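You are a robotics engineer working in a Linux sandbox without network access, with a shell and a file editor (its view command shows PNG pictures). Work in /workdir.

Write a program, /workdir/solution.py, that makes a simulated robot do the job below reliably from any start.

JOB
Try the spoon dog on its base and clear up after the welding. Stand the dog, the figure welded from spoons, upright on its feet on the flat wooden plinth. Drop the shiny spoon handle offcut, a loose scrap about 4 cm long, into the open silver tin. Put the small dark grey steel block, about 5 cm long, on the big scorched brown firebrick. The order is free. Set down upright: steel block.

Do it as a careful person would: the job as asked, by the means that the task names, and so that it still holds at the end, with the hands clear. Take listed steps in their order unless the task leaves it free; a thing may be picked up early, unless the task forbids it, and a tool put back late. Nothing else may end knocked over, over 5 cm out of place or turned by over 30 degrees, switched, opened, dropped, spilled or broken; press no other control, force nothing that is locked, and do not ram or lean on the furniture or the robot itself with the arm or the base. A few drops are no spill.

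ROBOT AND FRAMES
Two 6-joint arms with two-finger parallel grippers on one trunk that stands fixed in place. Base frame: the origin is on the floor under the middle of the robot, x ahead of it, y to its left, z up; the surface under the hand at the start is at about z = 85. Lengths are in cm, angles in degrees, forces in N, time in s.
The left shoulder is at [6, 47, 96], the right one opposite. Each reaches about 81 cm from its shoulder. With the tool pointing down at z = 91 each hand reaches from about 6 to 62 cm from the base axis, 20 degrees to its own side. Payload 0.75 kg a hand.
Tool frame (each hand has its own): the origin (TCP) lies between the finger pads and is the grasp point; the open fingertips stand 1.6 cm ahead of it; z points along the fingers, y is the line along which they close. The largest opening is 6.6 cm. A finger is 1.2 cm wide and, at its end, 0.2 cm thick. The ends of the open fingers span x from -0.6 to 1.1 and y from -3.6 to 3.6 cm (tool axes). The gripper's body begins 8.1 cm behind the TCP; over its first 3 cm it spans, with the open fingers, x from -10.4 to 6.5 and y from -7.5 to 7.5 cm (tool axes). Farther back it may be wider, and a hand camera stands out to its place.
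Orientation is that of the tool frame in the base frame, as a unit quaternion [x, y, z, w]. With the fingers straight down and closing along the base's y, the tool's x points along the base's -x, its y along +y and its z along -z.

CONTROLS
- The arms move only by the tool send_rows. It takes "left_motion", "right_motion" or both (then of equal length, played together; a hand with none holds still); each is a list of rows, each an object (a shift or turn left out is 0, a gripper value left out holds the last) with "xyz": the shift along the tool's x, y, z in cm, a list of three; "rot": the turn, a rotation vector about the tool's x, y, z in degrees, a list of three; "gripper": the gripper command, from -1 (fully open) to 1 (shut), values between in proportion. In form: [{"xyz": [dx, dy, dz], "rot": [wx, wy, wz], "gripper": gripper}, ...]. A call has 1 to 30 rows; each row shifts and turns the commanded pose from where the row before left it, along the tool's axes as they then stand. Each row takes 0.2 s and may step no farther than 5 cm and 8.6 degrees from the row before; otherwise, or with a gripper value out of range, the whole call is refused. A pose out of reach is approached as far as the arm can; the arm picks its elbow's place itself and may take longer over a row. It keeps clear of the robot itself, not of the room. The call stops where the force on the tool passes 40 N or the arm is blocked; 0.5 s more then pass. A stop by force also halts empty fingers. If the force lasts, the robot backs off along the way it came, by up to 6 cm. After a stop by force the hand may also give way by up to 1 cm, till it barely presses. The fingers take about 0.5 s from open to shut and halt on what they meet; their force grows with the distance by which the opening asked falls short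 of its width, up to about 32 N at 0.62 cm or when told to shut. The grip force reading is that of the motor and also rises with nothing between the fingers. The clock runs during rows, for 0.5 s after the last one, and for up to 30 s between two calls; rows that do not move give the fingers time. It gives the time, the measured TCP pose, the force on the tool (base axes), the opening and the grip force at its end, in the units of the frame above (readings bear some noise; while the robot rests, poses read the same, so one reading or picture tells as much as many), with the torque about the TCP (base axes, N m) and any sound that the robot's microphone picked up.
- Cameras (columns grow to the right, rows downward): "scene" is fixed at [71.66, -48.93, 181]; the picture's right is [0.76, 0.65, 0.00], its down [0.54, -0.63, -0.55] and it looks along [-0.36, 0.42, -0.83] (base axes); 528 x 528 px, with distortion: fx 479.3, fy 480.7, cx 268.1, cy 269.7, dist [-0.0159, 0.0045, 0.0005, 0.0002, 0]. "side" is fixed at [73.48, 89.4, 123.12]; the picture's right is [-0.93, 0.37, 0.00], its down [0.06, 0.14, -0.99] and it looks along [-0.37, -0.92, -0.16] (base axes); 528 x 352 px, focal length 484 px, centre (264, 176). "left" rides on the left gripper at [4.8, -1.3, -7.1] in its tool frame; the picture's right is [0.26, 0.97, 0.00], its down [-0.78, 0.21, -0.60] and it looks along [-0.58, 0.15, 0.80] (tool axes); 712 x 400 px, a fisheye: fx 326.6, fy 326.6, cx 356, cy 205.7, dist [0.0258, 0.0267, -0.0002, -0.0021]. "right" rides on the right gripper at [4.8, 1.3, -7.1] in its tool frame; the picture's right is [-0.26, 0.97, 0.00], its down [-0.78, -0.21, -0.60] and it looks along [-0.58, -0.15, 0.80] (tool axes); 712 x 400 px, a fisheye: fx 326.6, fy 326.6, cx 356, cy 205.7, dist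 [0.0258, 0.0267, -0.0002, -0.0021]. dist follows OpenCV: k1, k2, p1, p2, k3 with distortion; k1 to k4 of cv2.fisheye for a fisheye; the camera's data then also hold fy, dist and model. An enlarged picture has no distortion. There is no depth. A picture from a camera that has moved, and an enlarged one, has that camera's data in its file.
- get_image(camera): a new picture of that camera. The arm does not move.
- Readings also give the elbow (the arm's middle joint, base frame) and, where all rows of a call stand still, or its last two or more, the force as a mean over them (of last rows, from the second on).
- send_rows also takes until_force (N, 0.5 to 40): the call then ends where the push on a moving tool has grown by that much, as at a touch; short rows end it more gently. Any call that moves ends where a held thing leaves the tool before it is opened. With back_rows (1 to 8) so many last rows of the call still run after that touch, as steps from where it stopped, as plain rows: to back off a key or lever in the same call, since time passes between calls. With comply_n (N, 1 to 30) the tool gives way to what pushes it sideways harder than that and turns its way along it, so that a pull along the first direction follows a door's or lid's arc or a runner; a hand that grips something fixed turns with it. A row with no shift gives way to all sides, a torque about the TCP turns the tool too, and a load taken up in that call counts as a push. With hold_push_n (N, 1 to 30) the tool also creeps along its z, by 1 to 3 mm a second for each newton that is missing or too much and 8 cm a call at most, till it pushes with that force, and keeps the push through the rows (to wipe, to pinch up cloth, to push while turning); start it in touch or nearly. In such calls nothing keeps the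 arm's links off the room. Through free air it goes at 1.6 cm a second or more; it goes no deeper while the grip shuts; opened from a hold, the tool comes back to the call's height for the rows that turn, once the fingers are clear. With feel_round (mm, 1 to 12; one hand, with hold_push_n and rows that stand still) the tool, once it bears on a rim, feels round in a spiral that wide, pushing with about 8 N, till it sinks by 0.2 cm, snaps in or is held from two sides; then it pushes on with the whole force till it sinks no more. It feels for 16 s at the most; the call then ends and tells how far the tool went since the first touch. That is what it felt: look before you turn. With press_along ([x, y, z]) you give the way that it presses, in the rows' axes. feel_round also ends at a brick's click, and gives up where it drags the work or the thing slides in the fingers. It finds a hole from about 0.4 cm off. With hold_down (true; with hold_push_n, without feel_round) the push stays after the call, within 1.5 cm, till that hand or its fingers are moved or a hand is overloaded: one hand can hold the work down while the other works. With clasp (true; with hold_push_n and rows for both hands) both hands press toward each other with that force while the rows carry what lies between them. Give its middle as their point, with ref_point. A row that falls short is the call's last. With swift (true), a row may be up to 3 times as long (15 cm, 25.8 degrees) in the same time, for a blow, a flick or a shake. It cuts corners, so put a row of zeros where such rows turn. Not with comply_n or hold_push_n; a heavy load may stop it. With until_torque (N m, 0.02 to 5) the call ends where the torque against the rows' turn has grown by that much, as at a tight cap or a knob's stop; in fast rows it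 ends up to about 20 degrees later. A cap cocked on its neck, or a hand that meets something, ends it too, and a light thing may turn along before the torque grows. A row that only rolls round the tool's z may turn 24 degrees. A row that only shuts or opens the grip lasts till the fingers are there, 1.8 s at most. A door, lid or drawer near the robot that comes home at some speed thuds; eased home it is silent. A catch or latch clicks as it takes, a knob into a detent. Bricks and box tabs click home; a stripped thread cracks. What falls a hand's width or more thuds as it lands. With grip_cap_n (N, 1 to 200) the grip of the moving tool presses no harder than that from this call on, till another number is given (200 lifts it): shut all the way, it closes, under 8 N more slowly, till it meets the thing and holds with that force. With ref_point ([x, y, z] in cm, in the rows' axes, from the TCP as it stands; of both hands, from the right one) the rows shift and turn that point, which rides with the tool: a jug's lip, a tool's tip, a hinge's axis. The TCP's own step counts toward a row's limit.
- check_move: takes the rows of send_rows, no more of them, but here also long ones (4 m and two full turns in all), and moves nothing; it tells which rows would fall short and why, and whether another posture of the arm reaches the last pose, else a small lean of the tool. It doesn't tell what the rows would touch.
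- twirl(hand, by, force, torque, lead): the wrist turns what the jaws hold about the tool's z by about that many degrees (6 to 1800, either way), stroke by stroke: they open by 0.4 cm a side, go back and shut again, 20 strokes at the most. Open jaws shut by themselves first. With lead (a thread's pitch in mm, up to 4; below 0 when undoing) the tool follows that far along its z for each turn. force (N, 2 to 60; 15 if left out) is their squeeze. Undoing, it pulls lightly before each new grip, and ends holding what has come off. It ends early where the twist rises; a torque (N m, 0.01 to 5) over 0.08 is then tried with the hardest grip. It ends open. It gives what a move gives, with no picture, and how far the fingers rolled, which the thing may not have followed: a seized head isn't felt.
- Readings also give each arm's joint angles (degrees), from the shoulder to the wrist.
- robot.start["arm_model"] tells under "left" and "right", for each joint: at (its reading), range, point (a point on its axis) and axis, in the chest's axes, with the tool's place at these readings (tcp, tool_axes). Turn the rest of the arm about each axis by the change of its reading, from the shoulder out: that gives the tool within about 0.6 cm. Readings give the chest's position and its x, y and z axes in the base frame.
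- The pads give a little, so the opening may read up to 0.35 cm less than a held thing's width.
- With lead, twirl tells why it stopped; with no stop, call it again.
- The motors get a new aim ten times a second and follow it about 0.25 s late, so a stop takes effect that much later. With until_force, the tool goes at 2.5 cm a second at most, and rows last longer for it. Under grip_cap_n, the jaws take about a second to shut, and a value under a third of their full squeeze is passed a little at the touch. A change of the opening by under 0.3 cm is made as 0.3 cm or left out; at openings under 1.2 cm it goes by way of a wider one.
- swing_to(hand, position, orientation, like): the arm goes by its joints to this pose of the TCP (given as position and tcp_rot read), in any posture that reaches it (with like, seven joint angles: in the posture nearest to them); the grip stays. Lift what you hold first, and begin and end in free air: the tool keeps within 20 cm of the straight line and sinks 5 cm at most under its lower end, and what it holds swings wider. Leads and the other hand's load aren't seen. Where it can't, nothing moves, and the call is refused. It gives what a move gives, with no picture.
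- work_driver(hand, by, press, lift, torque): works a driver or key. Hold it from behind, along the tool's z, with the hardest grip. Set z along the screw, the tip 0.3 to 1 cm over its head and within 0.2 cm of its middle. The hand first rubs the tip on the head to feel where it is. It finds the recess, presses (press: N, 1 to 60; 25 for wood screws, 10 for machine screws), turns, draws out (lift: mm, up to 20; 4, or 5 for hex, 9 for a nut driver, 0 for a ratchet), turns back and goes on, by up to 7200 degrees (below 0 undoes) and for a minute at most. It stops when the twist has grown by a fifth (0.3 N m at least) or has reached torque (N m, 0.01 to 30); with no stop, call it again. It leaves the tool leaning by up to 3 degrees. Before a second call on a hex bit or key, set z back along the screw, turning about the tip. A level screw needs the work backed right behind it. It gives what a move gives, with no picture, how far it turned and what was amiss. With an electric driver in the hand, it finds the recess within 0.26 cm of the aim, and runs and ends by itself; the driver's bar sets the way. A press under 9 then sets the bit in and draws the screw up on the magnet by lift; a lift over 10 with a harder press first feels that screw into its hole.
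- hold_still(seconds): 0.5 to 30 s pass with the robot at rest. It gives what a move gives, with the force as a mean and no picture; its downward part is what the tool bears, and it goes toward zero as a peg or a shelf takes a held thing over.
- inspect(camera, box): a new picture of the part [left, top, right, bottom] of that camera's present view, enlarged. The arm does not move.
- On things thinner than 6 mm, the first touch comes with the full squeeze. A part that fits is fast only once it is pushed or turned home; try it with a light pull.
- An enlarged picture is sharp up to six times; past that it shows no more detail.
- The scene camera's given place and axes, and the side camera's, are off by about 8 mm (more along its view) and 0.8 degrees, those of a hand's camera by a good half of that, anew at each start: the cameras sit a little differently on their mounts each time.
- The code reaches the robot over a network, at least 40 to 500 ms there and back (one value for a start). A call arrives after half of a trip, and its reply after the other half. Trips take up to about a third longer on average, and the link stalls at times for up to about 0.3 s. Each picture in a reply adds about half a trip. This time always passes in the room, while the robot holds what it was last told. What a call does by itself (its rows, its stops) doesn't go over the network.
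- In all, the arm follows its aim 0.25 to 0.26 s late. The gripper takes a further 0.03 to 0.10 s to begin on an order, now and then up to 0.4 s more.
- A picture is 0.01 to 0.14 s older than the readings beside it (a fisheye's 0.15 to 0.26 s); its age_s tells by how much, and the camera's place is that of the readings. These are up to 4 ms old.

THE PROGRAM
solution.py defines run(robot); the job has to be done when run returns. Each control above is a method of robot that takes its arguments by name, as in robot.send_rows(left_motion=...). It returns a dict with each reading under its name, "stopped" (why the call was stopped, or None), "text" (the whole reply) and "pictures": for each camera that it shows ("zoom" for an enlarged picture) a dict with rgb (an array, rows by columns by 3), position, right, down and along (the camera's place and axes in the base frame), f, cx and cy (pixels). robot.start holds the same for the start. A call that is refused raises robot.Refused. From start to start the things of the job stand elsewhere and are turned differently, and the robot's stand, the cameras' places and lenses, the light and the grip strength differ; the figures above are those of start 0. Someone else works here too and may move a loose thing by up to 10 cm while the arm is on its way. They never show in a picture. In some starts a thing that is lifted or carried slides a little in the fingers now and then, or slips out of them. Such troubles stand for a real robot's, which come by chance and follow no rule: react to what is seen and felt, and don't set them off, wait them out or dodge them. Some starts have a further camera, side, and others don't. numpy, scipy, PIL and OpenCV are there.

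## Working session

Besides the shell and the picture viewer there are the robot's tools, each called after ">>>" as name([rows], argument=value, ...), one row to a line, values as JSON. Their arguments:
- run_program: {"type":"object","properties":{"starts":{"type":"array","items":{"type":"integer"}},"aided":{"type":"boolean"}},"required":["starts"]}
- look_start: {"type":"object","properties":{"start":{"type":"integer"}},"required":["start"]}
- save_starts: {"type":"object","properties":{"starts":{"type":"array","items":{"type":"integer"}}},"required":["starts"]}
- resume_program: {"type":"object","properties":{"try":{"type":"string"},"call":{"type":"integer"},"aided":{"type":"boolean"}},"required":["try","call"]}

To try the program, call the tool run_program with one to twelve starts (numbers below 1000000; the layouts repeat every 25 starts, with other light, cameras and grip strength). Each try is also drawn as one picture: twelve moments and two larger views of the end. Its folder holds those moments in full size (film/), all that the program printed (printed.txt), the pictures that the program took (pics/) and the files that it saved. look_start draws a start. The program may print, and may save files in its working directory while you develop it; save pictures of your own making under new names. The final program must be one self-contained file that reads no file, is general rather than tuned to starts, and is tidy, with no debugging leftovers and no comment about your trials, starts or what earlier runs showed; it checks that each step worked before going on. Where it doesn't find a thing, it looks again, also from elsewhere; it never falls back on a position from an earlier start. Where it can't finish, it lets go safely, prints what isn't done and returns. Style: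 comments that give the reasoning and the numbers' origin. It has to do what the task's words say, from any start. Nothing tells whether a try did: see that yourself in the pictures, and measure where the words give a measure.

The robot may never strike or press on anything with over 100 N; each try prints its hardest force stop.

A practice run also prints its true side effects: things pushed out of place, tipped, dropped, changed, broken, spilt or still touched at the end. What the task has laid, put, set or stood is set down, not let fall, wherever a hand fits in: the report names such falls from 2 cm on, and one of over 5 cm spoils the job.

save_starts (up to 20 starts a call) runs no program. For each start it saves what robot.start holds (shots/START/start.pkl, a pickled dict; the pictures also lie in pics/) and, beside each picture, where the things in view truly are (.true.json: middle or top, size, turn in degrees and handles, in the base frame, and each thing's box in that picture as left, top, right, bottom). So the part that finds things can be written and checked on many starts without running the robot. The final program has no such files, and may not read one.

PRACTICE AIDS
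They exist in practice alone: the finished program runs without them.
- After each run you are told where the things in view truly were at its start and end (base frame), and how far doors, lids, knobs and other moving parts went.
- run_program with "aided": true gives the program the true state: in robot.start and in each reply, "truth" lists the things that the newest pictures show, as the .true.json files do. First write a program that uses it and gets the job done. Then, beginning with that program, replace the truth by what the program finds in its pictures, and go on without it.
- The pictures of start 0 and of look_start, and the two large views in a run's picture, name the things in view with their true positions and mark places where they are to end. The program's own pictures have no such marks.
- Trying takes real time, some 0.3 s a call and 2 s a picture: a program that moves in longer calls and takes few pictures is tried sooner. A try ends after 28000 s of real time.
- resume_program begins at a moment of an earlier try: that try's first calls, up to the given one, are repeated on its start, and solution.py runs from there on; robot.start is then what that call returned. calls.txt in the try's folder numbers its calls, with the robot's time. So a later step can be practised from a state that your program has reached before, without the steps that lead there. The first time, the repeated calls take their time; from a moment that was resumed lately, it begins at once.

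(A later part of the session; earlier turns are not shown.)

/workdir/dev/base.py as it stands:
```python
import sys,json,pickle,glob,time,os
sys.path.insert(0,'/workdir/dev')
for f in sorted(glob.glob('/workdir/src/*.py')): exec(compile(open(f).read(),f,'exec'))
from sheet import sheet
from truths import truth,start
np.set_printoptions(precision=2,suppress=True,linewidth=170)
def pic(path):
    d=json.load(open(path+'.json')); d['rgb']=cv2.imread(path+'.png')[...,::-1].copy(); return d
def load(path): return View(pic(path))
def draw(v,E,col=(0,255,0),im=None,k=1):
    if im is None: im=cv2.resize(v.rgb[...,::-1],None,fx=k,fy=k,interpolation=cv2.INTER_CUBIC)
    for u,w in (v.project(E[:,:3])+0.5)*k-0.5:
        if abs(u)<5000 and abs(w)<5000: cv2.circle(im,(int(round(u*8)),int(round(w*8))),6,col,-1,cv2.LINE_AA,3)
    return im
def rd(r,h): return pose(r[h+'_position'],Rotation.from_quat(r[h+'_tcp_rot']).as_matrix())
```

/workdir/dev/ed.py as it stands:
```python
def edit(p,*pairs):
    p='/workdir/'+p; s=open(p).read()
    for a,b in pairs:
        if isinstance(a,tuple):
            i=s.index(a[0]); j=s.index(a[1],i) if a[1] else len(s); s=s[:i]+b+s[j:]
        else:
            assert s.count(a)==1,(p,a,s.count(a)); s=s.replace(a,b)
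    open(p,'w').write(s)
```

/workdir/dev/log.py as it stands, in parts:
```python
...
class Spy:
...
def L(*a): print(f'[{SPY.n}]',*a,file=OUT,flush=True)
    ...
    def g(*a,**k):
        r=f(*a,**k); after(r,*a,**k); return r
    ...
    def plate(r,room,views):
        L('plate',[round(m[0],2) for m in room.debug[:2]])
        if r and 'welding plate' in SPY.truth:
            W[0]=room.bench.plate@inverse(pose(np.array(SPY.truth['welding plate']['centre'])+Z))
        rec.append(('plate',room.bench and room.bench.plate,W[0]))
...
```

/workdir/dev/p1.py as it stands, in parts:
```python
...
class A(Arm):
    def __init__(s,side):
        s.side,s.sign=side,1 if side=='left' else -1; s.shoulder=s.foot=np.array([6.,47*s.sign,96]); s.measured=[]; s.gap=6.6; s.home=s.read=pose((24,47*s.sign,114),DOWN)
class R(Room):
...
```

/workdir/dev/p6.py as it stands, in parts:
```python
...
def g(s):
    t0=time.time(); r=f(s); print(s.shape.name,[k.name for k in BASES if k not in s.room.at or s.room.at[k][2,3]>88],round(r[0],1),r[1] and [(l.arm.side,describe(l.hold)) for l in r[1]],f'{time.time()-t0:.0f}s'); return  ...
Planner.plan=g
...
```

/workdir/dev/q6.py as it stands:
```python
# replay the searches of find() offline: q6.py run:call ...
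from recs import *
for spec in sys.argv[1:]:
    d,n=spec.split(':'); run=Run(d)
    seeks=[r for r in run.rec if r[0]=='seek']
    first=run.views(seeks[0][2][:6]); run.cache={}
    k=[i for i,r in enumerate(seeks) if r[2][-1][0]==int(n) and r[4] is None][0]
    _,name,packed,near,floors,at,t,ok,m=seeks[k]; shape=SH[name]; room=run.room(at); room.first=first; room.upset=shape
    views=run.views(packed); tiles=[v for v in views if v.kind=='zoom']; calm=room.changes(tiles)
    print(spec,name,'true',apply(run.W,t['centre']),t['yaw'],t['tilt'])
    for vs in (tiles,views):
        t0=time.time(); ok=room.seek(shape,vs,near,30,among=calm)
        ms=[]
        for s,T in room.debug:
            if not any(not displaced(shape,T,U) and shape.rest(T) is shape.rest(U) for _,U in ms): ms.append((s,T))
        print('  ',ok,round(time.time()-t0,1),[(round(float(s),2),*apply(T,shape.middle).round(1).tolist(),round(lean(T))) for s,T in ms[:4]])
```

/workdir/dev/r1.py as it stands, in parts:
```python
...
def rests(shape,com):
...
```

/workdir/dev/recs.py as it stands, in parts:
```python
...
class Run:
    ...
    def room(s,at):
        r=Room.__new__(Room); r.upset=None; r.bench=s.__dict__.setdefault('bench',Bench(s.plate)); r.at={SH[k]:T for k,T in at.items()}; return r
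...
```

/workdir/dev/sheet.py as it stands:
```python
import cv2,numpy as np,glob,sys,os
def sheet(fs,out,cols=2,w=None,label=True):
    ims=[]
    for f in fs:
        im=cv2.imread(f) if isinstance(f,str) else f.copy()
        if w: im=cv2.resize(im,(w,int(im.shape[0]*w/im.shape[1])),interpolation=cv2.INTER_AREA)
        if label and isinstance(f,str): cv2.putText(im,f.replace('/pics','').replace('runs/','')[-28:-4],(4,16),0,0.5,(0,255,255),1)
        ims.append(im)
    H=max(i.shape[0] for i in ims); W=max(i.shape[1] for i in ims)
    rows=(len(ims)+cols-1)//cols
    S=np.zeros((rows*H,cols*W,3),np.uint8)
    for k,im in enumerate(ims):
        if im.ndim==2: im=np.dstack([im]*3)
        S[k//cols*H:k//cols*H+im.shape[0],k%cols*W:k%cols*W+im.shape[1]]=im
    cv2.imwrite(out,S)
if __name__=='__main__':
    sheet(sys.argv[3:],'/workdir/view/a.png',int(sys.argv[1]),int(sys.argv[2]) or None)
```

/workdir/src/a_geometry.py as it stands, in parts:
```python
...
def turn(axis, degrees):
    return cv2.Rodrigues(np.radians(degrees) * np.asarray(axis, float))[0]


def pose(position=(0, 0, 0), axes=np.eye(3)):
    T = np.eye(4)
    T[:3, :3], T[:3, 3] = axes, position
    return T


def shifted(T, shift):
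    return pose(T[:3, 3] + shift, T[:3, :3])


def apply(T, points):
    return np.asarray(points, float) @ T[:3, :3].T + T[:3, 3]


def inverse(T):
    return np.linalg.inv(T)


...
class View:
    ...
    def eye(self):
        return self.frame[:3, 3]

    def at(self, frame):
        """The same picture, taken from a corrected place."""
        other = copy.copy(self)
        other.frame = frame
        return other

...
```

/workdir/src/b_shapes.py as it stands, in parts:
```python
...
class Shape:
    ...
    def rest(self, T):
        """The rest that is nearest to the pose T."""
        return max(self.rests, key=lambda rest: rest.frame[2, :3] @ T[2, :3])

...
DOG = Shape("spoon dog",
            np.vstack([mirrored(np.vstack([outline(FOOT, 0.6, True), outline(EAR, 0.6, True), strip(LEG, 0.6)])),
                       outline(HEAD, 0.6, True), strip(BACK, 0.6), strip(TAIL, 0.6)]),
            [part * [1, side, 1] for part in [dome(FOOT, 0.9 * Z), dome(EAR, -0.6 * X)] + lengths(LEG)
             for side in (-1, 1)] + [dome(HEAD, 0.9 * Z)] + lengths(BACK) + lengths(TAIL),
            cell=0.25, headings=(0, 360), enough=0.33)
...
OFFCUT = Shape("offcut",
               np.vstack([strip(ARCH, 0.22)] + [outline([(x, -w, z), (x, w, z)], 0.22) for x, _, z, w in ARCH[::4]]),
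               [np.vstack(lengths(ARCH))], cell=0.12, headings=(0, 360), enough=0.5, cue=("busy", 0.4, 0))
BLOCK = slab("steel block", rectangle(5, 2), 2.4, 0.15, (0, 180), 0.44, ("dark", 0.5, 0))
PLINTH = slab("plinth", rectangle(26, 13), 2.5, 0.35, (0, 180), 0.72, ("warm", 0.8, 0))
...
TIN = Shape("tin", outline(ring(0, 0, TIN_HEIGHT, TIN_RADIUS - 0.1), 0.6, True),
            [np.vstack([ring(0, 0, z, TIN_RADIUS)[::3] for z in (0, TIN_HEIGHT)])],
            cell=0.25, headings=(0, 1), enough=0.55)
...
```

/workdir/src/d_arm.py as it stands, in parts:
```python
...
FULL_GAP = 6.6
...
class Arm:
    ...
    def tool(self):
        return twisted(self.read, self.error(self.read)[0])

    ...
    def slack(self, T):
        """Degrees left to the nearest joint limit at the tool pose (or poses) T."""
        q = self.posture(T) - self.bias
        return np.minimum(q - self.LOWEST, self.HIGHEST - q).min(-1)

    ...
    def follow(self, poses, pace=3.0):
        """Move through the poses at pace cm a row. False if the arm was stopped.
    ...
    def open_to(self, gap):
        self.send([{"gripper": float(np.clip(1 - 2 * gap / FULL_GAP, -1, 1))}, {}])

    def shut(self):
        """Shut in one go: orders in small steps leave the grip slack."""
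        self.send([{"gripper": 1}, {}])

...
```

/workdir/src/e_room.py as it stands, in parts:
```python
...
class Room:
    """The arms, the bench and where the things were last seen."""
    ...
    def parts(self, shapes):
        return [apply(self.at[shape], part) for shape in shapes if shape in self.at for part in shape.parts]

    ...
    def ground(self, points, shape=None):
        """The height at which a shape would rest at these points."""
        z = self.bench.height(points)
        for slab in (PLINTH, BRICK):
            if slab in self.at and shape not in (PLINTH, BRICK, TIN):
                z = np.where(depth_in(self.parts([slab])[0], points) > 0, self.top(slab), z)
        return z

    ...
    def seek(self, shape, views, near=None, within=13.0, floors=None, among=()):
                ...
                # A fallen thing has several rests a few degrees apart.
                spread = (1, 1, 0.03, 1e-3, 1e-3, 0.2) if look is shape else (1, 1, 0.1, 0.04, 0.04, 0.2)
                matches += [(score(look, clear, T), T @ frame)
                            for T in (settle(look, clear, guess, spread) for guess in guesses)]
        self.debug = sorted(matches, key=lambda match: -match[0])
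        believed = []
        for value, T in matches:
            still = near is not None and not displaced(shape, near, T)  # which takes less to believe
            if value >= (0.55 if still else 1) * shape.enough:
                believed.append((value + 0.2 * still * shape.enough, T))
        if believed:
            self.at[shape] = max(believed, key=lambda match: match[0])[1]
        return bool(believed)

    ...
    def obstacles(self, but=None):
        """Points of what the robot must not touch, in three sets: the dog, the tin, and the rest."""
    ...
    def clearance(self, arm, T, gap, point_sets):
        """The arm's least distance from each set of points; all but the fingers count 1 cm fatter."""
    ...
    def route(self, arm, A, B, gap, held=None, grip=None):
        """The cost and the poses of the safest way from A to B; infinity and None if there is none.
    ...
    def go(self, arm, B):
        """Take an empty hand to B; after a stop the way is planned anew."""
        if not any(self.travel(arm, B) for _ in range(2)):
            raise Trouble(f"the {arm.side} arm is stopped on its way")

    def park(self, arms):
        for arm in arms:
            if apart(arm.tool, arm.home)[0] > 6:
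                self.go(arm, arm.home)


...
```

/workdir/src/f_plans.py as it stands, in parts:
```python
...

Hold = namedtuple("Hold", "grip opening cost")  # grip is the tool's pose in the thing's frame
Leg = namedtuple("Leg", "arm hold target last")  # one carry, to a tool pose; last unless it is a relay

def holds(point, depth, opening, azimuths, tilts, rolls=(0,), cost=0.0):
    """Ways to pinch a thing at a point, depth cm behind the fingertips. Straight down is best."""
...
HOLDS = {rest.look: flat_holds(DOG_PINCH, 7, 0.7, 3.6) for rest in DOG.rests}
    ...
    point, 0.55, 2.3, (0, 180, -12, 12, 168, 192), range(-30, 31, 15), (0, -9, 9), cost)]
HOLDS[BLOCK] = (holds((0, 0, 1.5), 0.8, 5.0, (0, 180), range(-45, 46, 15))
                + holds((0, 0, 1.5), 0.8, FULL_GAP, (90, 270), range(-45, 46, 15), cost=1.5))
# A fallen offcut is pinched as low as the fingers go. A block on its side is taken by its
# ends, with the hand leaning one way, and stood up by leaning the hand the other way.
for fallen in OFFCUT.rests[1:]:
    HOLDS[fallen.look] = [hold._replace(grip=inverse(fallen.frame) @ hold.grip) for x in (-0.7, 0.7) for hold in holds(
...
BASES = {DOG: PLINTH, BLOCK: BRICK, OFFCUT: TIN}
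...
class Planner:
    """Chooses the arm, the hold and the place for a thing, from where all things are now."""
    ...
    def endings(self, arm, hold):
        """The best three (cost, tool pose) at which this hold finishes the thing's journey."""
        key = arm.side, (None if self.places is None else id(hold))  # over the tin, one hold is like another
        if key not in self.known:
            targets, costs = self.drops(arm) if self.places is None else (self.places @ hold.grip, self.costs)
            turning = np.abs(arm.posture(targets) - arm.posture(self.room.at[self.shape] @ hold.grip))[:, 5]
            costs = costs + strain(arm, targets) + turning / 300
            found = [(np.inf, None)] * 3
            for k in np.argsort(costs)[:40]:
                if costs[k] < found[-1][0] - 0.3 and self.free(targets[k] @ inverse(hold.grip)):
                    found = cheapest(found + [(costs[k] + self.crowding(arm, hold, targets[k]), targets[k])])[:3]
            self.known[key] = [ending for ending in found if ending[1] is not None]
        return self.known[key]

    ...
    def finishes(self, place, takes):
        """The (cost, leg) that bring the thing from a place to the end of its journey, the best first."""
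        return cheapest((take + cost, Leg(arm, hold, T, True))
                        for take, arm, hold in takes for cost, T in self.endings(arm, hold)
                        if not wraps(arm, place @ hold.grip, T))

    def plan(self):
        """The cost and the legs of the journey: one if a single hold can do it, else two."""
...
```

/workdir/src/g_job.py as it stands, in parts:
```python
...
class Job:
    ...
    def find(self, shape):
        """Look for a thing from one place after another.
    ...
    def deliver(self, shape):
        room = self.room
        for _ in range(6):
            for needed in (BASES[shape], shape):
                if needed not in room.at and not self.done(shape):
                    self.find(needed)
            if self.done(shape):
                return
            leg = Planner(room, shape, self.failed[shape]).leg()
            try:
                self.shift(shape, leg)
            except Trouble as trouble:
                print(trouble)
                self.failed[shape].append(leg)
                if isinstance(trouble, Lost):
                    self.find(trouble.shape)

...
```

```bash
cd /workdir && python3 - <<'E'
import sys; sys.path.insert(0,'dev')
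from ed import edit
edit('src/e_room.py',("if value >= (0.55 if still else 1) * shape.enough:","if value >= (0.55 if still else 0.8 if among else 1) * shape.enough:"))
edit('src/f_plans.py',
 (("HOLDS[BLOCK] = (","# A fallen offcut"),
'''HOLDS[BLOCK] = (holds((0, 0, 1.5), 0.8, 5.0, (0, 180), range(-45, 46, 15))
                + holds((0, 0, 1.5), 0.8, FULL_GAP, (90, 270), range(-45, 46, 15), cost=1.5)
                + [hold for x in (-1.4, 0, 1.4) for hold in holds(  # where it stands close to something
                    (x, 0, 1.9), 0.5, 3.2, (0, 180), range(-30, 31, 15), (0, -12, 12), 1.5 + abs(x) / 2)])
'''))
E
sed -i 's/s.shoulder=s.foot=np.array(\[6.,47\*s.sign,96\]);/s.shoulder=s.foot=np.array([6.,47*s.sign,96]); s.bias=np.zeros(6);/' dev/p1.py
cat > dev/p7.py <<'E'
# can fallen things be taken? p7.py SHAPE A B
from p1 import *
shape=eval(sys.argv[1]); bad=0
for seed in range(int(sys.argv[2]),int(sys.argv[3])):
    rng=np.random.default_rng(seed); room=R(seed%25); A0,B0=room.at[shape][:3,3],room.at[BASES[shape]][:3,3]
    while True:
        p=A0+(B0-A0)*rng.uniform(0,.9)+np.r_[rng.normal(0,2.5 if shape is BLOCK else 5,2),0]; rest=shape.rests[rng.integers(len(shape.rests))]
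        p[2]=room.ground(p,shape); T=pose(p,turn(Z,rng.uniform(0,360)))@rest.frame; b=apply(T,shape.body); g=room.ground(b,shape)
        ob=np.vstack([apply(U,s.body) for s,U in room.at.items() if s in(DOG,TIN,BLOCK,OFFCUT) and s is not shape])
        if g.max()>p[2]+.1 or (g<p[2]-.1).mean()>.3 or cKDTree(ob).query(b)[0].min()<.3 or p[0]<room.bench.rear+1 or np.hypot(*(p-room.at[TIN][:3,3])[:2])<6: continue
        break
    room.at[shape]=T; t0=time.time(); pl=Planner(room,shape)
    near=[round(float(cKDTree(o[o[:,2]>p[2]+.2]).query(b)[0].min()),1) if (o[:,2]>p[2]+.2).any() else 99 for o in room.obstacles(shape)]
    takes=pl.takes(T,product(room.arms,HOLDS[rest.look])); fin=pl.finishes(T,takes)
    info=f'{seed} rest{[r is rest for r in shape.rests].index(True)} rel{(p-room.bench.plate[:3,3]).round()} near{near} takes {len(takes)} fin {len(fin)}'
    if not fin:
        c,legs=pl.plan(); bad+=not legs; print(info,'RELAY' if legs else 'FAIL',f'{time.time()-t0:.0f}s',flush=True)
print('bad',bad)
E
cd dev && (timeout 560 python3 p7.py BLOCK 0 60 > /tmp/b.txt & timeout 560 python3 p7.py OFFCUT 0 60 > /tmp/o.txt; wait); cat /tmp/b.txt /tmp/o.txt
```

```text
1 rest1 rel[-3. 11.  0.] near[3.8, 26.7, 4.0] takes 0 fin 0 FAIL 0s
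3 rest1 rel[-11.   8.   0.] near[6.8, 39.1, 9.9] takes 10 fin 0 FAIL 41s
4 rest1 rel[ 1. 24.  3.] near[18.2, 31.1, 12.4] takes 5 fin 0 FAIL 23s
8 rest1 rel[-12.   9.   0.] near[7.3, 33.7, 8.7] takes 12 fin 0 FAIL 29s
10 rest1 rel[-1. 18.  3.] near[14.2, 32.5, 14.6] takes 5 fin 0 FAIL 30s
11 rest1 rel[-6.  9.  0.] near[4.2, 36.3, 6.8] takes 1 fin 0 FAIL 28s
20 rest1 rel[-12.  11.   0.] near[9.3, 35.5, 7.5] takes 6 fin 0 FAIL 22s
25 rest1 rel[-11.  10.   0.] near[6.9, 39.1, 8.3] takes 5 fin 0 RELAY 47s
29 rest1 rel[-10.   9.   0.] near[7.2, 36.9, 8.6] takes 2 fin 0 FAIL 29s
30 rest1 rel[-7.  7.  0.] near[2.3, 32.2, 8.5] takes 10 fin 0 FAIL 32s
0 rest0 rel[15. 12.  0.] near[10.3, 19.4, 3.2] takes 0 fin 0 FAIL 0s
1 rest2 rel[ 3. 20.  3.] near[15.0, 24.6, 17.5] takes 67 fin 0 FAIL 3s
2 rest0 rel[13. 14.  0.] near[10.7, 14.6, 2.3] takes 0 fin 0 FAIL 2s
5 rest1 rel[13. 13.  0.] near[10.7, 13.5, 0.8] takes 0 fin 0 FAIL 2s
6 rest1 rel[19.  5. -2.] near[13.0, 11.2, 10.0] takes 0 fin 0 FAIL 1s
9 rest2 rel[21. -1. -2.] near[15.0, 10.6, 10.2] takes 0 fin 0 FAIL 1s
10 rest1 rel[26.  1. -2.] near[15.6, 11.6, 11.0] takes 0 fin 0 FAIL 1s
12 rest0 rel[ 6. 22.  3.] near[14.5, 30.9, 17.9] takes 31 fin 0 RELAY 22s
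13 rest2 rel[ 7. 12.  0.] near[6.7, 21.5, 1.5] takes 0 fin 0 FAIL 2s
15 rest0 rel[-1. 26.  3.] near[21.1, 29.4, 9.8] takes 39 fin 0 RELAY 15s
17 rest2 rel[21. -3. -2.] near[15.8, 11.0, 10.9] takes 0 fin 0 FAIL 1s
18 rest1 rel[-1. 19.  3.] near[15.3, 28.7, 14.9] takes 39 fin 0 FAIL 3s
19 rest0 rel[22.  3. -2.] near[14.1, 13.2, 10.8] takes 0 fin 0 FAIL 0s
23 rest0 rel[25. 10. -2.] near[15.2, 11.1, 10.3] takes 0 fin 0 FAIL 0s
26 rest0 rel[-2. 25.  3.] near[21.1, 31.5, 9.8] takes 43 fin 0 FAIL 2s
28 rest2 rel[24.  6. -2.] near[14.2, 11.2, 11.0] takes 0 fin 0 FAIL 1s
29 rest2 rel[11. 10.  0.] near[9.5, 17.8, 2.2] takes 0 fin 0 FAIL 1s
31 rest0 rel[23. 15. -2.] near[15.2, 10.9, 10.4] takes 0 fin 0 FAIL 0s
33 rest0 rel[ 3. 17.  3.] near[13.3, 25.5, 19.9] takes 48 fin 0 RELAY 13s
34 rest0 rel[-14.  38.  -2.] near[33.5, 49.3, 5.7] takes 0 fin 0 FAIL 1s
38 rest0 rel[10. 16.  3.] near[9.7, 20.1, 23.2] takes 13 fin 0 RELAY 21s
40 rest0 rel[9. 7. 0.] near[6.9, 14.8, 3.6] takes 0 fin 0 FAIL 2s
41 rest0 rel[30. -2. -2.] near[19.8, 10.5, 10.6] takes 0 fin 0 FAIL 0s
42 rest0 rel[12.  6.  0.] near[7.8, 17.9, 6.0] takes 0 fin 0 FAIL 1s
47 rest0 rel[21.  4. -2.] near[13.4, 13.6, 10.3] takes 0 fin 0 FAIL 1s
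50 rest0 rel[19.  8. -2.] near[12.4, 16.5, 8.4] takes 0 fin 0 FAIL 0s
51 rest0 rel[20.  8. -2.] near[12.8, 11.2, 9.4] takes 0 fin 0 FAIL 0s
52 rest2 rel[13. 12.  0.] near[10.5, 14.3, 0.8] takes 0 fin 0 FAIL 2s
53 rest2 rel[23. 18. -2.] near[15.9, 16.1, 8.0] takes 0 fin 0 FAIL 1s
55 rest2 rel[ 6. 12.  0.] near[7.4, 19.9, 2.4] takes 0 fin 0 FAIL 2s
57 rest1 rel[-2. 16.  0.] near[10.0, 23.1, 1.6] takes 0 fin 0 FAIL 2s
58 rest1 rel[2. 7. 0.] near[1.1, 21.6, 7.6] takes 0 fin 0 FAIL 3s
bad 28
```

```bash
cd /workdir && python3 - <<'E'
import sys; sys.path.insert(0,'dev')
from ed import edit
edit('src/f_plans.py',
 ("""Hold = namedtuple("Hold", "grip opening cost")  # grip is the tool's pose in the thing's frame
""","""# grip: the tool's pose in the thing's frame. leaning: the thing's pose on its place when it is let go.
Hold = namedtuple("Hold", "grip opening cost leaning", defaults=[np.eye(4)])
"""),
 (("# A fallen offcut is pinched","BASES = "),
'''# An offcut that has fallen may lie far out or any way up, so more ways to it are needed.
for rest in OFFCUT.rests:
    HOLDS[rest.look] = HOLDS.get(rest.look, []) + [
        hold._replace(grip=inverse(rest.frame) @ hold.grip)
        for hold in holds(apply(rest.frame, (-0.2, 0, 0.85)), 0.8, 2.4, (0, 180, -25, 25, 155, 205),
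                          range(-45, 46, 15), range(-30, 31, 15), cost=3)]
# A block on its side is taken by its ends, with the hand leaning one way, and the hand leans
# the other way to stand it up. That makes 70 degrees; it topples the last 20 (40 would do).
ON_EDGE = pose(-Y) @ pose(axes=turn(X, 20)) @ pose(Y)
HOLDS[BLOCK.rests[1].look] = [Hold(inverse(BLOCK.rests[1].frame) @ hold.grip, FULL_GAP, hold.cost, ON_EDGE)
                              for hold in holds((0, 0, 1.1), 0.6, FULL_GAP, (90, 270), range(-50, 51, 5))]
'''),
 ("(self.places @ hold.grip, self.costs)","(self.places @ hold.leaning @ hold.grip, self.costs)"))
edit('dev/p7.py',("""    takes=pl.takes(T,product(room.arms,HOLDS[rest.look])); fin=pl.finishes(T,takes)
""","""    for k in range(2):
        takes=pl.takes(T,product(room.arms,HOLDS[rest.look])); fin=pl.finishes(T,takes)
        if fin or k: break
        room.at[DOG]=room.at[PLINTH]@pose(2.5*Z)@pose(axes=turn(Z,0 if room.at[PLINTH][0,0]>0 else 180)); pl=Planner(room,shape)
"""))
E
cd dev && python3 -c "
from base import *
print(BLOCK.rests[1].frame, ON_EDGE, apply(ON_EDGE,BLOCK.parts[0])[:,2], {k.name:len(v) for k,v in HOLDS.items()})"
(timeout 560 python3 p7.py BLOCK 0 40 > /tmp/b.txt & timeout 560 python3 p7.py OFFCUT 0 60 > /tmp/o.txt; wait); cat /tmp/b.txt /tmp/o.txt
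```

```text
[[ 1.   0.   0.  -0. ]
 [ 0.   0.   1.  -1.2]
 [ 0.  -1.   0.   1. ]
 [ 0.   0.   0.   1. ]] [[ 1.    0.    0.    0.  ]
 [ 0.    0.94 -0.34 -0.06]
 [ 0.    0.34  0.94  0.34]
 [ 0.    0.    0.    1.  ]] [0.   0.   0.68 0.68 2.26 2.26 2.94 2.94] {'spoon dog': 44, 'offcut': 210, 'steel block': 42}
1 rest1 rel[-3. 11.  0.] near[3.8, 26.7, 4.0] takes 29 fin 0 FAIL 37s
3 rest1 rel[-11.   8.   0.] near[6.8, 39.1, 9.9] takes 48 fin 0 FAIL 45s
4 rest1 rel[ 1. 24.  3.] near[18.2, 31.1, 12.4] takes 33 fin 0 FAIL 36s
6 rest1 rel[-10.   5.   0.] near[4.3, 32.9, 12.6] takes 30 fin 0 FAIL 36s
7 rest1 rel[-3. 12.  0.] near[4.5, 23.9, 3.1] takes 28 fin 0 FAIL 41s
8 rest1 rel[-12.   9.   0.] near[7.3, 33.7, 8.7] takes 49 fin 0 FAIL 39s
9 rest1 rel[ 1. 22.  3.] near[15.6, 25.5, 13.8] takes 37 fin 0 FAIL 39s
11 rest1 rel[-6.  9.  0.] near[4.2, 36.3, 6.8] takes 14 fin 0 FAIL 35s
19 rest1 rel[-4. 12.  0.] near[4.5, 34.8, 3.6] takes 31 fin 0 FAIL 53s
20 rest1 rel[-12.  11.   0.] near[9.3, 35.5, 7.5] takes 34 fin 0 FAIL 38s
2 rest0 rel[13. 14.  0.] near[10.7, 14.6, 2.3] takes 0 fin 0 FAIL 4s
9 rest2 rel[21. -1. -2.] near[15.0, 10.6, 10.2] takes 0 fin 0 FAIL 1s
31 rest0 rel[23. 15. -2.] near[15.2, 10.9, 10.4] takes 0 fin 0 FAIL 2s
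34 rest0 rel[-14.  38.  -2.] near[33.5, 49.3, 5.7] takes 0 fin 0 FAIL 4s
41 rest0 rel[30. -2. -2.] near[19.8, 10.5, 10.6] takes 0 fin 0 FAIL 1s
53 rest2 rel[23. 18. -2.] near[15.9, 16.1, 8.0] takes 0 fin 0 FAIL 1s
57 rest1 rel[-2. 16.  0.] near[10.0, 23.1, 1.6] takes 0 fin 0 FAIL 3s
bad 7
```

```bash
cd /workdir && python3 - <<'E'
import sys; sys.path.insert(0,'dev')
from ed import edit
edit('src/f_plans.py',("ON_EDGE = pose(-Y) @ pose(axes=turn(X, 20)) @ pose(Y)","ON_EDGE = pose(Y, turn(X, -20)) @ pose(-Y)"))
E
cd dev; (timeout 500 python3 p7.py BLOCK 0 30 > /tmp/b.txt & timeout 500 python3 p7.py BLOCK 30 70 > /tmp/o.txt; wait); cat /tmp/b.txt /tmp/o.txt
```

```text
bad 0
49 rest1 rel[-4. 14.  0.] near[7.0, 29.5, 1.9] takes 0 fin 0 FAIL 1s
67 rest1 rel[-8. 17.  0.] near[11.7, 37.1, 0.9] takes 0 fin 0 FAIL 1s
bad 2
```

```bash
cd /workdir && python3 - <<'E'
import sys; sys.path.insert(0,'dev')
from ed import edit
edit('src/g_job.py',("""            leg = Planner(room, shape, self.failed[shape]).leg()
            try:
""","""            try:
                leg = Planner(room, shape, self.failed[shape]).leg()
            except Trouble:  # it may not lie where it is thought to
                self.find(shape)
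                leg = Planner(room, shape, self.failed[shape]).leg()
            try:
"""))
E
cat > dev/exp11.py <<'E'


# ---- dev: let the small things fall once on their way
_travel=Room.travel; DROPPED={DOG}
def travel(self,arm,B,held=None,grip=None):
    if held and held not in DROPPED:
        DROPPED.add(held); self.park(o for o in self.arms if o is not arm)
        rng=np.random.default_rng(int(abs(arm.tool[0,3])*1e4))
        _,way=self.route(arm,arm.tool,B,arm.gap,held,grip); k=max(2,int(len(way)*rng.uniform(.1,.7)))
        if held is BLOCK and rng.uniform()<.6:
            k=3; O=way[k]@inverse(grip); O=shifted(O,1.5*Z)
            way[k-1]=max((O@pose(1.2*Z)@pose(axes=turn(X,a))@pose(-1.2*Z)@grip for a in(-50,50)),key=lambda T:min(arm.slack(T),10)+self.clearance(arm,T,5,self.obstacles(held)).min())
            way[k-2]=shifted(O@grip,0*Z)
        arm.follow(way[:k],1.5); arm.open_to(FULL_GAP if held is not OFFCUT else 2.5)
        if held is BLOCK: arm.follow([shifted(arm.tool,3*Z)],3)
        arm.shut(); L('SABOTAGE',held.name,k,len(way),arm.tool[:3,3],arm.gap); return False
    return _travel(self,arm,B,held,grip)
Room.travel=travel
E
./build.sh dev/log.py dev/exp11.py
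```

```text
(no output)
```

>>> run_program(starts=[0,1,8,13,15], aided=true)

```text
start 0: the program ran to its end; ended at 656 s after 249 calls; force stops 6, the hardest at 44 N; side effects: steel block tipped; picture: runs/029_start0/film.png
truly, at the start (base frame, cm): spoon dog middle [43.6, -12.2, 96.2], turned -152.0 degrees; wooden plinth middle [40.0, -33.6, 88.2], turned -172.0 degrees; spoon handle offcut middle [30.4, 9.5, 87.5], turned -112.0 degrees; quench tin middle [72.0, -18.6, 90.7], turned 3.0 degrees; steel block middle [25.6, -5.9, 88.2], turned -11.0 degrees; scorched firebrick middle [41.9, 6.8, 88.5], turned -90.0 degrees; bent spoon leg middle [32.9, 36.7, 91.1], turned -80.0 degrees; welding plate middle [38.8, -15.3, 86.0], turned -90.0 degrees; teaspoon middle [31.5, 51.0, 85.4], turned -90.0 degrees; teaspoon middle [39.9, 48.5, 85.4], turned -93.0 degrees; bent spoon leg middle [37.6, 29.5, 91.1], turned -110.0 degrees; teaspoon middle [44.6, 48.0, 85.4], turned -86.0 degrees; spoon handle middle [34.1, 62.5, 85.4], turned to 0.0 degrees (shut 0.0, open 90.0); spoon handle middle [39.2, 61.5, 85.4], turned to 0.0 degrees (shut 0.0, open 90.0); spoon handle middle [44.8, 61.5, 85.4], turned to 0.0 degrees (shut 0.0, open 90.0); earth clamp lever middle [26.3, 20.0, 89.8], turned to -1.0 degrees (shut 0.0, open 22.0)
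truly, at the end (base frame, cm): spoon dog middle [41.0, -33.4, 98.7], turned -170.0 degrees; wooden plinth middle [40.0, -33.6, 88.2], turned -172.0 degrees; spoon handle offcut middle [64.1, -9.4, 85.5], turned -48.0 degrees; quench tin middle [72.0, -18.6, 90.7], turned 3.0 degrees; steel block middle [43.9, 7.0, 91.1], turned -88.0 degrees; scorched firebrick middle [41.9, 6.8, 88.5], turned -90.0 degrees; teaspoon middle [31.5, 51.0, 85.4], turned -90.0 degrees; bent spoon leg middle [32.9, 36.7, 91.1], turned -80.0 degrees; teaspoon middle [39.9, 48.5, 85.4], turned -93.0 degrees; spoon handle middle [34.1, 62.5, 85.4], turned to 0.0 degrees (shut 0.0, open 90.0); spoon handle middle [39.2, 61.5, 85.4], turned to 0.0 degrees (shut 0.0, open 90.0); bent spoon leg middle [37.6, 29.5, 91.1], turned -110.0 degrees; teaspoon middle [44.6, 48.0, 85.4], turned -86.0 degrees; spoon handle middle [44.8, 61.5, 85.4], turned to 0.0 degrees (shut 0.0, open 90.0); earth clamp lever middle [26.3, 20.0, 89.8], turned to -1.0 degrees (shut 0.0, open 22.0); tablespoon middle [34.0, 73.4, 85.5], turned -89.0 degrees
truly, parts that move: spoon handle turns from 0 (shut) to 90 (open) degrees: 0 at the start, 0 to 0 on the way, 0 at the end; spoon handle turns from 0 (shut) to 90 (open) degrees: 0 at the start, 0 to 0 on the way, 0 at the end; spoon handle turns from 0 (shut) to 90 (open) degrees: 0 at the start, 0 to 0 on the way, 0 at the end; earth clamp lever turns from 0 (shut) to 22 (open) degrees: -1 at the start, -1.1 to -1 on the way, -1 at the end; lamp head turns from 0 (shut) to 60 (open) degrees: 0 at the start, 0 to 0 on the way, 0 at the end; lamp arm turns from 0 (shut) to 35 (open) degrees: 0 at the start, 0 to 0 on the way, 0 at the end; top bench drawer slides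 from 0 (shut) to 380 (open) mm: 0 at the start, 0 to 0 on the way, 0 at the end; spoon handle turns from 0 (shut) to 90 (open) degrees: 0 at the start, 0 to 0 on the way, 0 at the end
the steel block is not where it was
the steel block is not where it should be
the offcut is not where it should be
no hand can take the offcut to the tin
the firebrick is not where it was
no hand can take the offcut to the tin
the offcut is not where it was
no hand can take the offcut to the tin
spoon dog to the plinth: done
steel block to the firebrick: done
offcut to the tin: NOT done

start 1: the program ran to its end; ended at 419 s after 155 calls; force stops 0; side effects: none; picture: runs/029_start1/film.png
truly, at the start (base frame, cm): spoon dog middle [48.6, 12.8, 96.2], turned -152.0 degrees; wooden plinth middle [43.1, -11.9, 88.2], turned 17.0 degrees; spoon handle offcut middle [35.4, 34.5, 87.5], turned -112.0 degrees; quench tin middle [72.6, 13.8, 90.7], turned -92.0 degrees; steel block middle [31.3, 9.8, 88.2], turned 129.0 degrees; scorched firebrick middle [46.9, 31.8, 88.5], turned -90.0 degrees; lamp arm middle [56.0, -55.4, 120.1], turned to 0.0 degrees (shut 0.0, open 35.0); earth clamp lever middle [31.3, 45.0, 89.8], turned to -1.0 degrees (shut 0.0, open 22.0); lamp head middle [28.8, -41.7, 149.3], turned to 0.0 degrees (shut 0.0, open 60.0); earth clamp middle [31.3, 44.6, 86.2], turned -90.0 degrees; welding plate middle [43.8, 9.7, 86.0], turned -90.0 degrees; bent spoon leg middle [42.6, 54.5, 91.1], turned -110.0 degrees; lamp button middle [53.6, -56.2, 86.6], slid to -0.0 (shut 0.0, open 0.4); bent spoon leg middle [37.9, 61.7, 91.1], turned -80.0 degrees; pliers middle [54.8, 51.1, 85.8], turned 90.0 degrees
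truly, at the end (base frame, cm): spoon dog middle [44.1, -11.4, 98.7], turned -164.0 degrees; wooden plinth middle [43.1, -11.9, 88.2], turned 17.0 degrees; spoon handle offcut middle [74.0, 10.7, 85.9], turned 11.0 degrees; quench tin middle [72.6, 13.8, 90.7], turned -92.0 degrees; steel block middle [48.9, 32.4, 91.1], turned 165.0 degrees; scorched firebrick middle [46.9, 31.8, 88.5], turned -90.0 degrees; earth clamp lever middle [31.3, 45.0, 89.8], turned to -1.0 degrees (shut 0.0, open 22.0); earth clamp middle [31.3, 44.6, 86.2], turned -90.0 degrees; bent spoon leg middle [42.6, 54.5, 91.1], turned -110.0 degrees; bent spoon leg middle [37.9, 61.7, 91.1], turned -80.0 degrees; lamp arm middle [56.0, -55.4, 120.1], turned to 0.0 degrees (shut 0.0, open 35.0); lamp head middle [28.8, -41.7, 149.3], turned to 0.0 degrees (shut 0.0, open 60.0); pliers middle [54.8, 51.1, 85.8], turned 90.0 degrees; lamp button middle [53.6, -56.2, 86.6], slid to -0.0 (shut 0.0, open 0.4); teaspoon middle [36.5, 76.0, 85.4], turned -90.0 degrees; teaspoon middle [44.9, 73.5, 85.4], turned -93.0 degrees
truly, parts that move: lamp arm turns from 0 (shut) to 35 (open) degrees: 0 at the start, 0 to 0 on the way, 0 at the end; earth clamp lever turns from 0 (shut) to 22 (open) degrees: -1 at the start, -1 to -1 on the way, -1 at the end; lamp head turns from 0 (shut) to 60 (open) degrees: 0 at the start, 0 to 0 on the way, 0 at the end; lamp button slides from 0 (shut) to 4 (open) mm: -0 at the start, -0 to -0 on the way, -0 at the end; top bench drawer slides from 0 (shut) to 380 (open) mm: 0 at the start, 0 to 0 on the way, 0 at the end; tape hook slides from 0 (shut) to 70 (open) mm: -0 at the start, -0 to -0 on the way, -0 at the end
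the offcut is not where it should be
the steel block is not where it was
the steel block is not where it should be
spoon dog to the plinth: done
steel block to the firebrick: done
offcut to the tin: done

start 8: the program ran to its end; ended at 409 s after 163 calls; force stops 0; side effects: none; picture: runs/029_start8/film.png
truly, at the start (base frame, cm): spoon dog middle [43.6, -2.2, 96.2], turned -152.0 degrees; wooden plinth middle [41.0, -22.6, 88.2], turned 178.0 degrees; spoon handle offcut middle [30.4, 19.5, 87.5], turned -112.0 degrees; quench tin middle [66.0, -6.9, 90.7], turned -19.0 degrees; steel block middle [25.6, 3.8, 88.2], turned 96.0 degrees; scorched firebrick middle [41.9, 16.8, 88.5], turned -90.0 degrees; earth clamp lever middle [26.3, 30.0, 89.8], turned to -1.0 degrees (shut 0.0, open 22.0); welding plate middle [38.8, -5.3, 86.0], turned -90.0 degrees; earth clamp middle [26.3, 29.6, 86.2], turned -90.0 degrees; bent spoon leg middle [37.6, 39.5, 91.1], turned -110.0 degrees; bent spoon leg middle [32.9, 46.7, 91.1], turned -80.0 degrees; pliers middle [49.8, 36.1, 85.8], turned 90.0 degrees
truly, at the end (base frame, cm): spoon dog middle [40.5, -20.7, 98.7], turned -160.0 degrees; wooden plinth middle [41.0, -22.6, 88.2], turned 178.0 degrees; spoon handle offcut middle [66.7, -7.9, 85.9], turned 143.0 degrees; quench tin middle [66.0, -6.9, 90.7], turned -19.0 degrees; steel block middle [43.7, 17.7, 91.1], turned 106.0 degrees; scorched firebrick middle [41.8, 16.9, 88.5], turned -90.0 degrees; bent spoon leg middle [32.9, 46.7, 91.1], turned -80.0 degrees; bent spoon leg middle [37.6, 39.5, 91.1], turned -110.0 degrees; earth clamp lever middle [26.3, 30.0, 89.8], turned to -1.0 degrees (shut 0.0, open 22.0); earth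 clamp middle [26.3, 29.6, 86.2], turned -90.0 degrees; lamp arm middle [51.0, -70.4, 120.1], turned to 0.0 degrees (shut 0.0, open 35.0); lamp head middle [23.8, -56.7, 149.3], turned to 0.0 degrees (shut 0.0, open 60.0); pliers middle [49.8, 36.1, 85.8], turned 90.0 degrees; welding torch middle [54.0, 58.6, 86.4], turned -90.0 degrees
truly, parts that move: earth clamp lever turns from 0 (shut) to 22 (open) degrees: -1 at the start, -1.1 to -1 on the way, -1 at the end; spoon handle turns from 0 (shut) to 90 (open) degrees: 0 at the start, 0 to 0 on the way, 0 at the end; lamp arm turns from 0 (shut) to 35 (open) degrees: 0 at the start, 0 to 0 on the way, 0 at the end; lamp head turns from 0 (shut) to 60 (open) degrees: 0 at the start, 0 to 0 on the way, 0 at the end; lamp button slides from 0 (shut) to 4 (open) mm: -0 at the start, -0 to -0 on the way, -0 at the end; top bench drawer slides from 0 (shut) to 380 (open) mm: 0 at the start, 0 to 0 on the way, 0 at the end
the steel block is not where it should be
the offcut is not where it should be
spoon dog to the plinth: done
steel block to the firebrick: done
offcut to the tin: done

start 13: the program ran to its end; ended at 371 s after 145 calls; force stops 0; side effects: none; picture: runs/029_start13/film.png
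truly, at the start (base frame, cm): spoon dog middle [43.6, -12.2, 96.2], turned -152.0 degrees; wooden plinth middle [36.6, -36.8, 88.2], turned 18.0 degrees; spoon handle offcut middle [30.4, 9.5, 87.5], turned -112.0 degrees; quench tin middle [70.1, -13.3, 90.7], turned -136.0 degrees; steel block middle [26.5, -14.3, 88.2], turned -42.0 degrees; scorched firebrick middle [41.9, 6.8, 88.5], turned -90.0 degrees; bent spoon leg middle [32.9, 36.7, 91.1], turned -80.0 degrees; teaspoon middle [31.5, 51.0, 85.4], turned -90.0 degrees; teaspoon middle [39.9, 48.5, 85.4], turned -93.0 degrees; welding plate middle [38.8, -15.3, 86.0], turned -90.0 degrees; bent spoon leg middle [37.6, 29.5, 91.1], turned -110.0 degrees; teaspoon middle [44.6, 48.0, 85.4], turned -86.0 degrees; spoon handle middle [34.1, 62.5, 85.4], turned to 0.0 degrees (shut 0.0, open 90.0); spoon handle middle [39.2, 61.5, 85.4], turned to 0.0 degrees (shut 0.0, open 90.0); spoon handle middle [44.8, 61.5, 85.4], turned to 0.0 degrees (shut 0.0, open 90.0); earth clamp lever middle [26.3, 20.0, 89.8], turned to -1.0 degrees (shut 0.0, open 22.0)
truly, at the end (base frame, cm): spoon dog middle [37.2, -36.5, 98.7], turned -165.0 degrees; wooden plinth middle [36.6, -36.8, 88.2], turned 18.0 degrees; spoon handle offcut middle [69.2, -15.5, 85.9], turned 131.0 degrees; quench tin middle [70.1, -13.3, 90.7], turned -136.0 degrees; steel block middle [43.9, 7.7, 91.1], turned -88.0 degrees; scorched firebrick middle [41.9, 6.8, 88.5], turned -90.0 degrees; bent spoon leg middle [32.9, 36.7, 91.1], turned -80.0 degrees; teaspoon middle [31.5, 51.0, 85.4], turned -90.0 degrees; teaspoon middle [39.9, 48.5, 85.4], turned -93.0 degrees; bent spoon leg middle [37.6, 29.5, 91.1], turned -110.0 degrees; spoon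 handle middle [34.1, 62.5, 85.4], turned to 0.0 degrees (shut 0.0, open 90.0); teaspoon middle [44.6, 48.0, 85.4], turned -86.0 degrees; spoon handle middle [39.2, 61.5, 85.4], turned to 0.0 degrees (shut 0.0, open 90.0); earth clamp lever middle [26.3, 20.0, 89.8], turned to -1.0 degrees (shut 0.0, open 22.0); earth clamp middle [26.3, 19.6, 86.2], turned -90.0 degrees; tablespoon middle [34.0, 73.4, 85.5], turned -89.0 degrees
truly, parts that move: spoon handle turns from 0 (shut) to 90 (open) degrees: 0 at the start, 0 to 0 on the way, 0 at the end; spoon handle turns from 0 (shut) to 90 (open) degrees: 0 at the start, 0 to 0 on the way, 0 at the end; spoon handle turns from 0 (shut) to 90 (open) degrees: 0 at the start, 0 to 0 on the way, 0 at the end; earth clamp lever turns from 0 (shut) to 22 (open) degrees: -1 at the start, -1 to -1 on the way, -1 at the end; lamp head turns from 0 (shut) to 60 (open) degrees: 0 at the start, 0 to 0 on the way, 0 at the end; lamp arm turns from 0 (shut) to 35 (open) degrees: 0 at the start, 0 to 0 on the way, 0 at the end; spoon handle turns from 0 (shut) to 90 (open) degrees: 0 at the start, 0 to 0 on the way, 0 at the end; tape hook slides from 0 (shut) to 70 (open) mm: -0 at the start, -0 to -0 on the way, -0 at the end
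the offcut is not where it should be
the steel block is not where it should be
spoon dog to the plinth: done
steel block to the firebrick: done
offcut to the tin: done

start 15: the program ran to its end; ended at 352 s after 145 calls; force stops 0; side effects: none; picture: runs/029_start15/film.png
truly, at the start (base frame, cm): spoon dog middle [43.6, 7.8, 96.2], turned -152.0 degrees; wooden plinth middle [35.7, -16.0, 88.2], turned -165.0 degrees; spoon handle offcut middle [30.4, 29.5, 87.5], turned -112.0 degrees; quench tin middle [65.3, 8.4, 90.7], turned 113.0 degrees; steel block middle [25.6, 10.2, 88.2], turned 31.0 degrees; scorched firebrick middle [41.9, 26.8, 88.5], turned -90.0 degrees; lamp arm middle [51.0, -60.4, 120.1], turned to 0.0 degrees (shut 0.0, open 35.0); earth clamp lever middle [26.3, 40.0, 89.8], turned to -1.0 degrees (shut 0.0, open 22.0); lamp head middle [23.8, -46.7, 149.3], turned to 0.0 degrees (shut 0.0, open 60.0); earth clamp middle [26.3, 39.6, 86.2], turned -90.0 degrees; welding plate middle [38.8, 4.7, 86.0], turned -90.0 degrees; lamp button middle [48.6, -61.2, 86.6], slid to -0.0 (shut 0.0, open 0.4); bent spoon leg middle [37.6, 49.5, 91.1], turned -110.0 degrees; bent spoon leg middle [32.9, 56.7, 91.1], turned -80.0 degrees; pliers middle [49.8, 46.1, 85.8], turned 90.0 degrees
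truly, at the end (base frame, cm): spoon dog middle [36.5, -15.6, 98.7], turned -166.0 degrees; wooden plinth middle [35.7, -16.0, 88.2], turned -165.0 degrees; spoon handle offcut middle [62.0, 8.0, 85.9], turned 109.0 degrees; quench tin middle [65.3, 8.4, 90.7], turned 113.0 degrees; steel block middle [44.0, 27.5, 91.1], turned 74.0 degrees; scorched firebrick middle [41.9, 26.8, 88.5], turned -90.0 degrees; earth clamp lever middle [26.3, 40.0, 89.8], turned to -1.0 degrees (shut 0.0, open 22.0); bent spoon leg middle [32.9, 56.7, 91.1], turned -80.0 degrees; earth clamp middle [26.3, 39.6, 86.2], turned -90.0 degrees; bent spoon leg middle [37.6, 49.5, 91.1], turned -110.0 degrees; lamp arm middle [51.0, -60.4, 120.1], turned to 0.0 degrees (shut 0.0, open 35.0); lamp head middle [23.8, -46.7, 149.3], turned to 0.0 degrees (shut 0.0, open 60.0); teaspoon middle [31.5, 71.0, 85.4], turned -90.0 degrees; pliers middle [49.8, 46.1, 85.8], turned 90.0 degrees; lamp button middle [48.6, -61.2, 86.6], slid to -0.0 (shut 0.0, open 0.4); teaspoon middle [39.9, 68.5, 85.4], turned -93.0 degrees
truly, parts that move: lamp arm turns from 0 (shut) to 35 (open) degrees: 0 at the start, 0 to 0 on the way, 0 at the end; earth clamp lever turns from 0 (shut) to 22 (open) degrees: -1 at the start, -1 to -1 on the way, -1 at the end; lamp head turns from 0 (shut) to 60 (open) degrees: 0 at the start, 0 to 0 on the way, 0 at the end; lamp button slides from 0 (shut) to 4 (open) mm: -0 at the start, -0 to -0 on the way, -0 at the end; top bench drawer slides from 0 (shut) to 380 (open) mm: 0 at the start, 0 to 0 on the way, 0 at the end; tape hook slides from 0 (shut) to 70 (open) mm: -0 at the start, -0 to -0 on the way, -0 at the end
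the steel block is not where it should be
the offcut is not where it should be
spoon dog to the plinth: done
steel block to the firebrick: done
offcut to the tin: done
```

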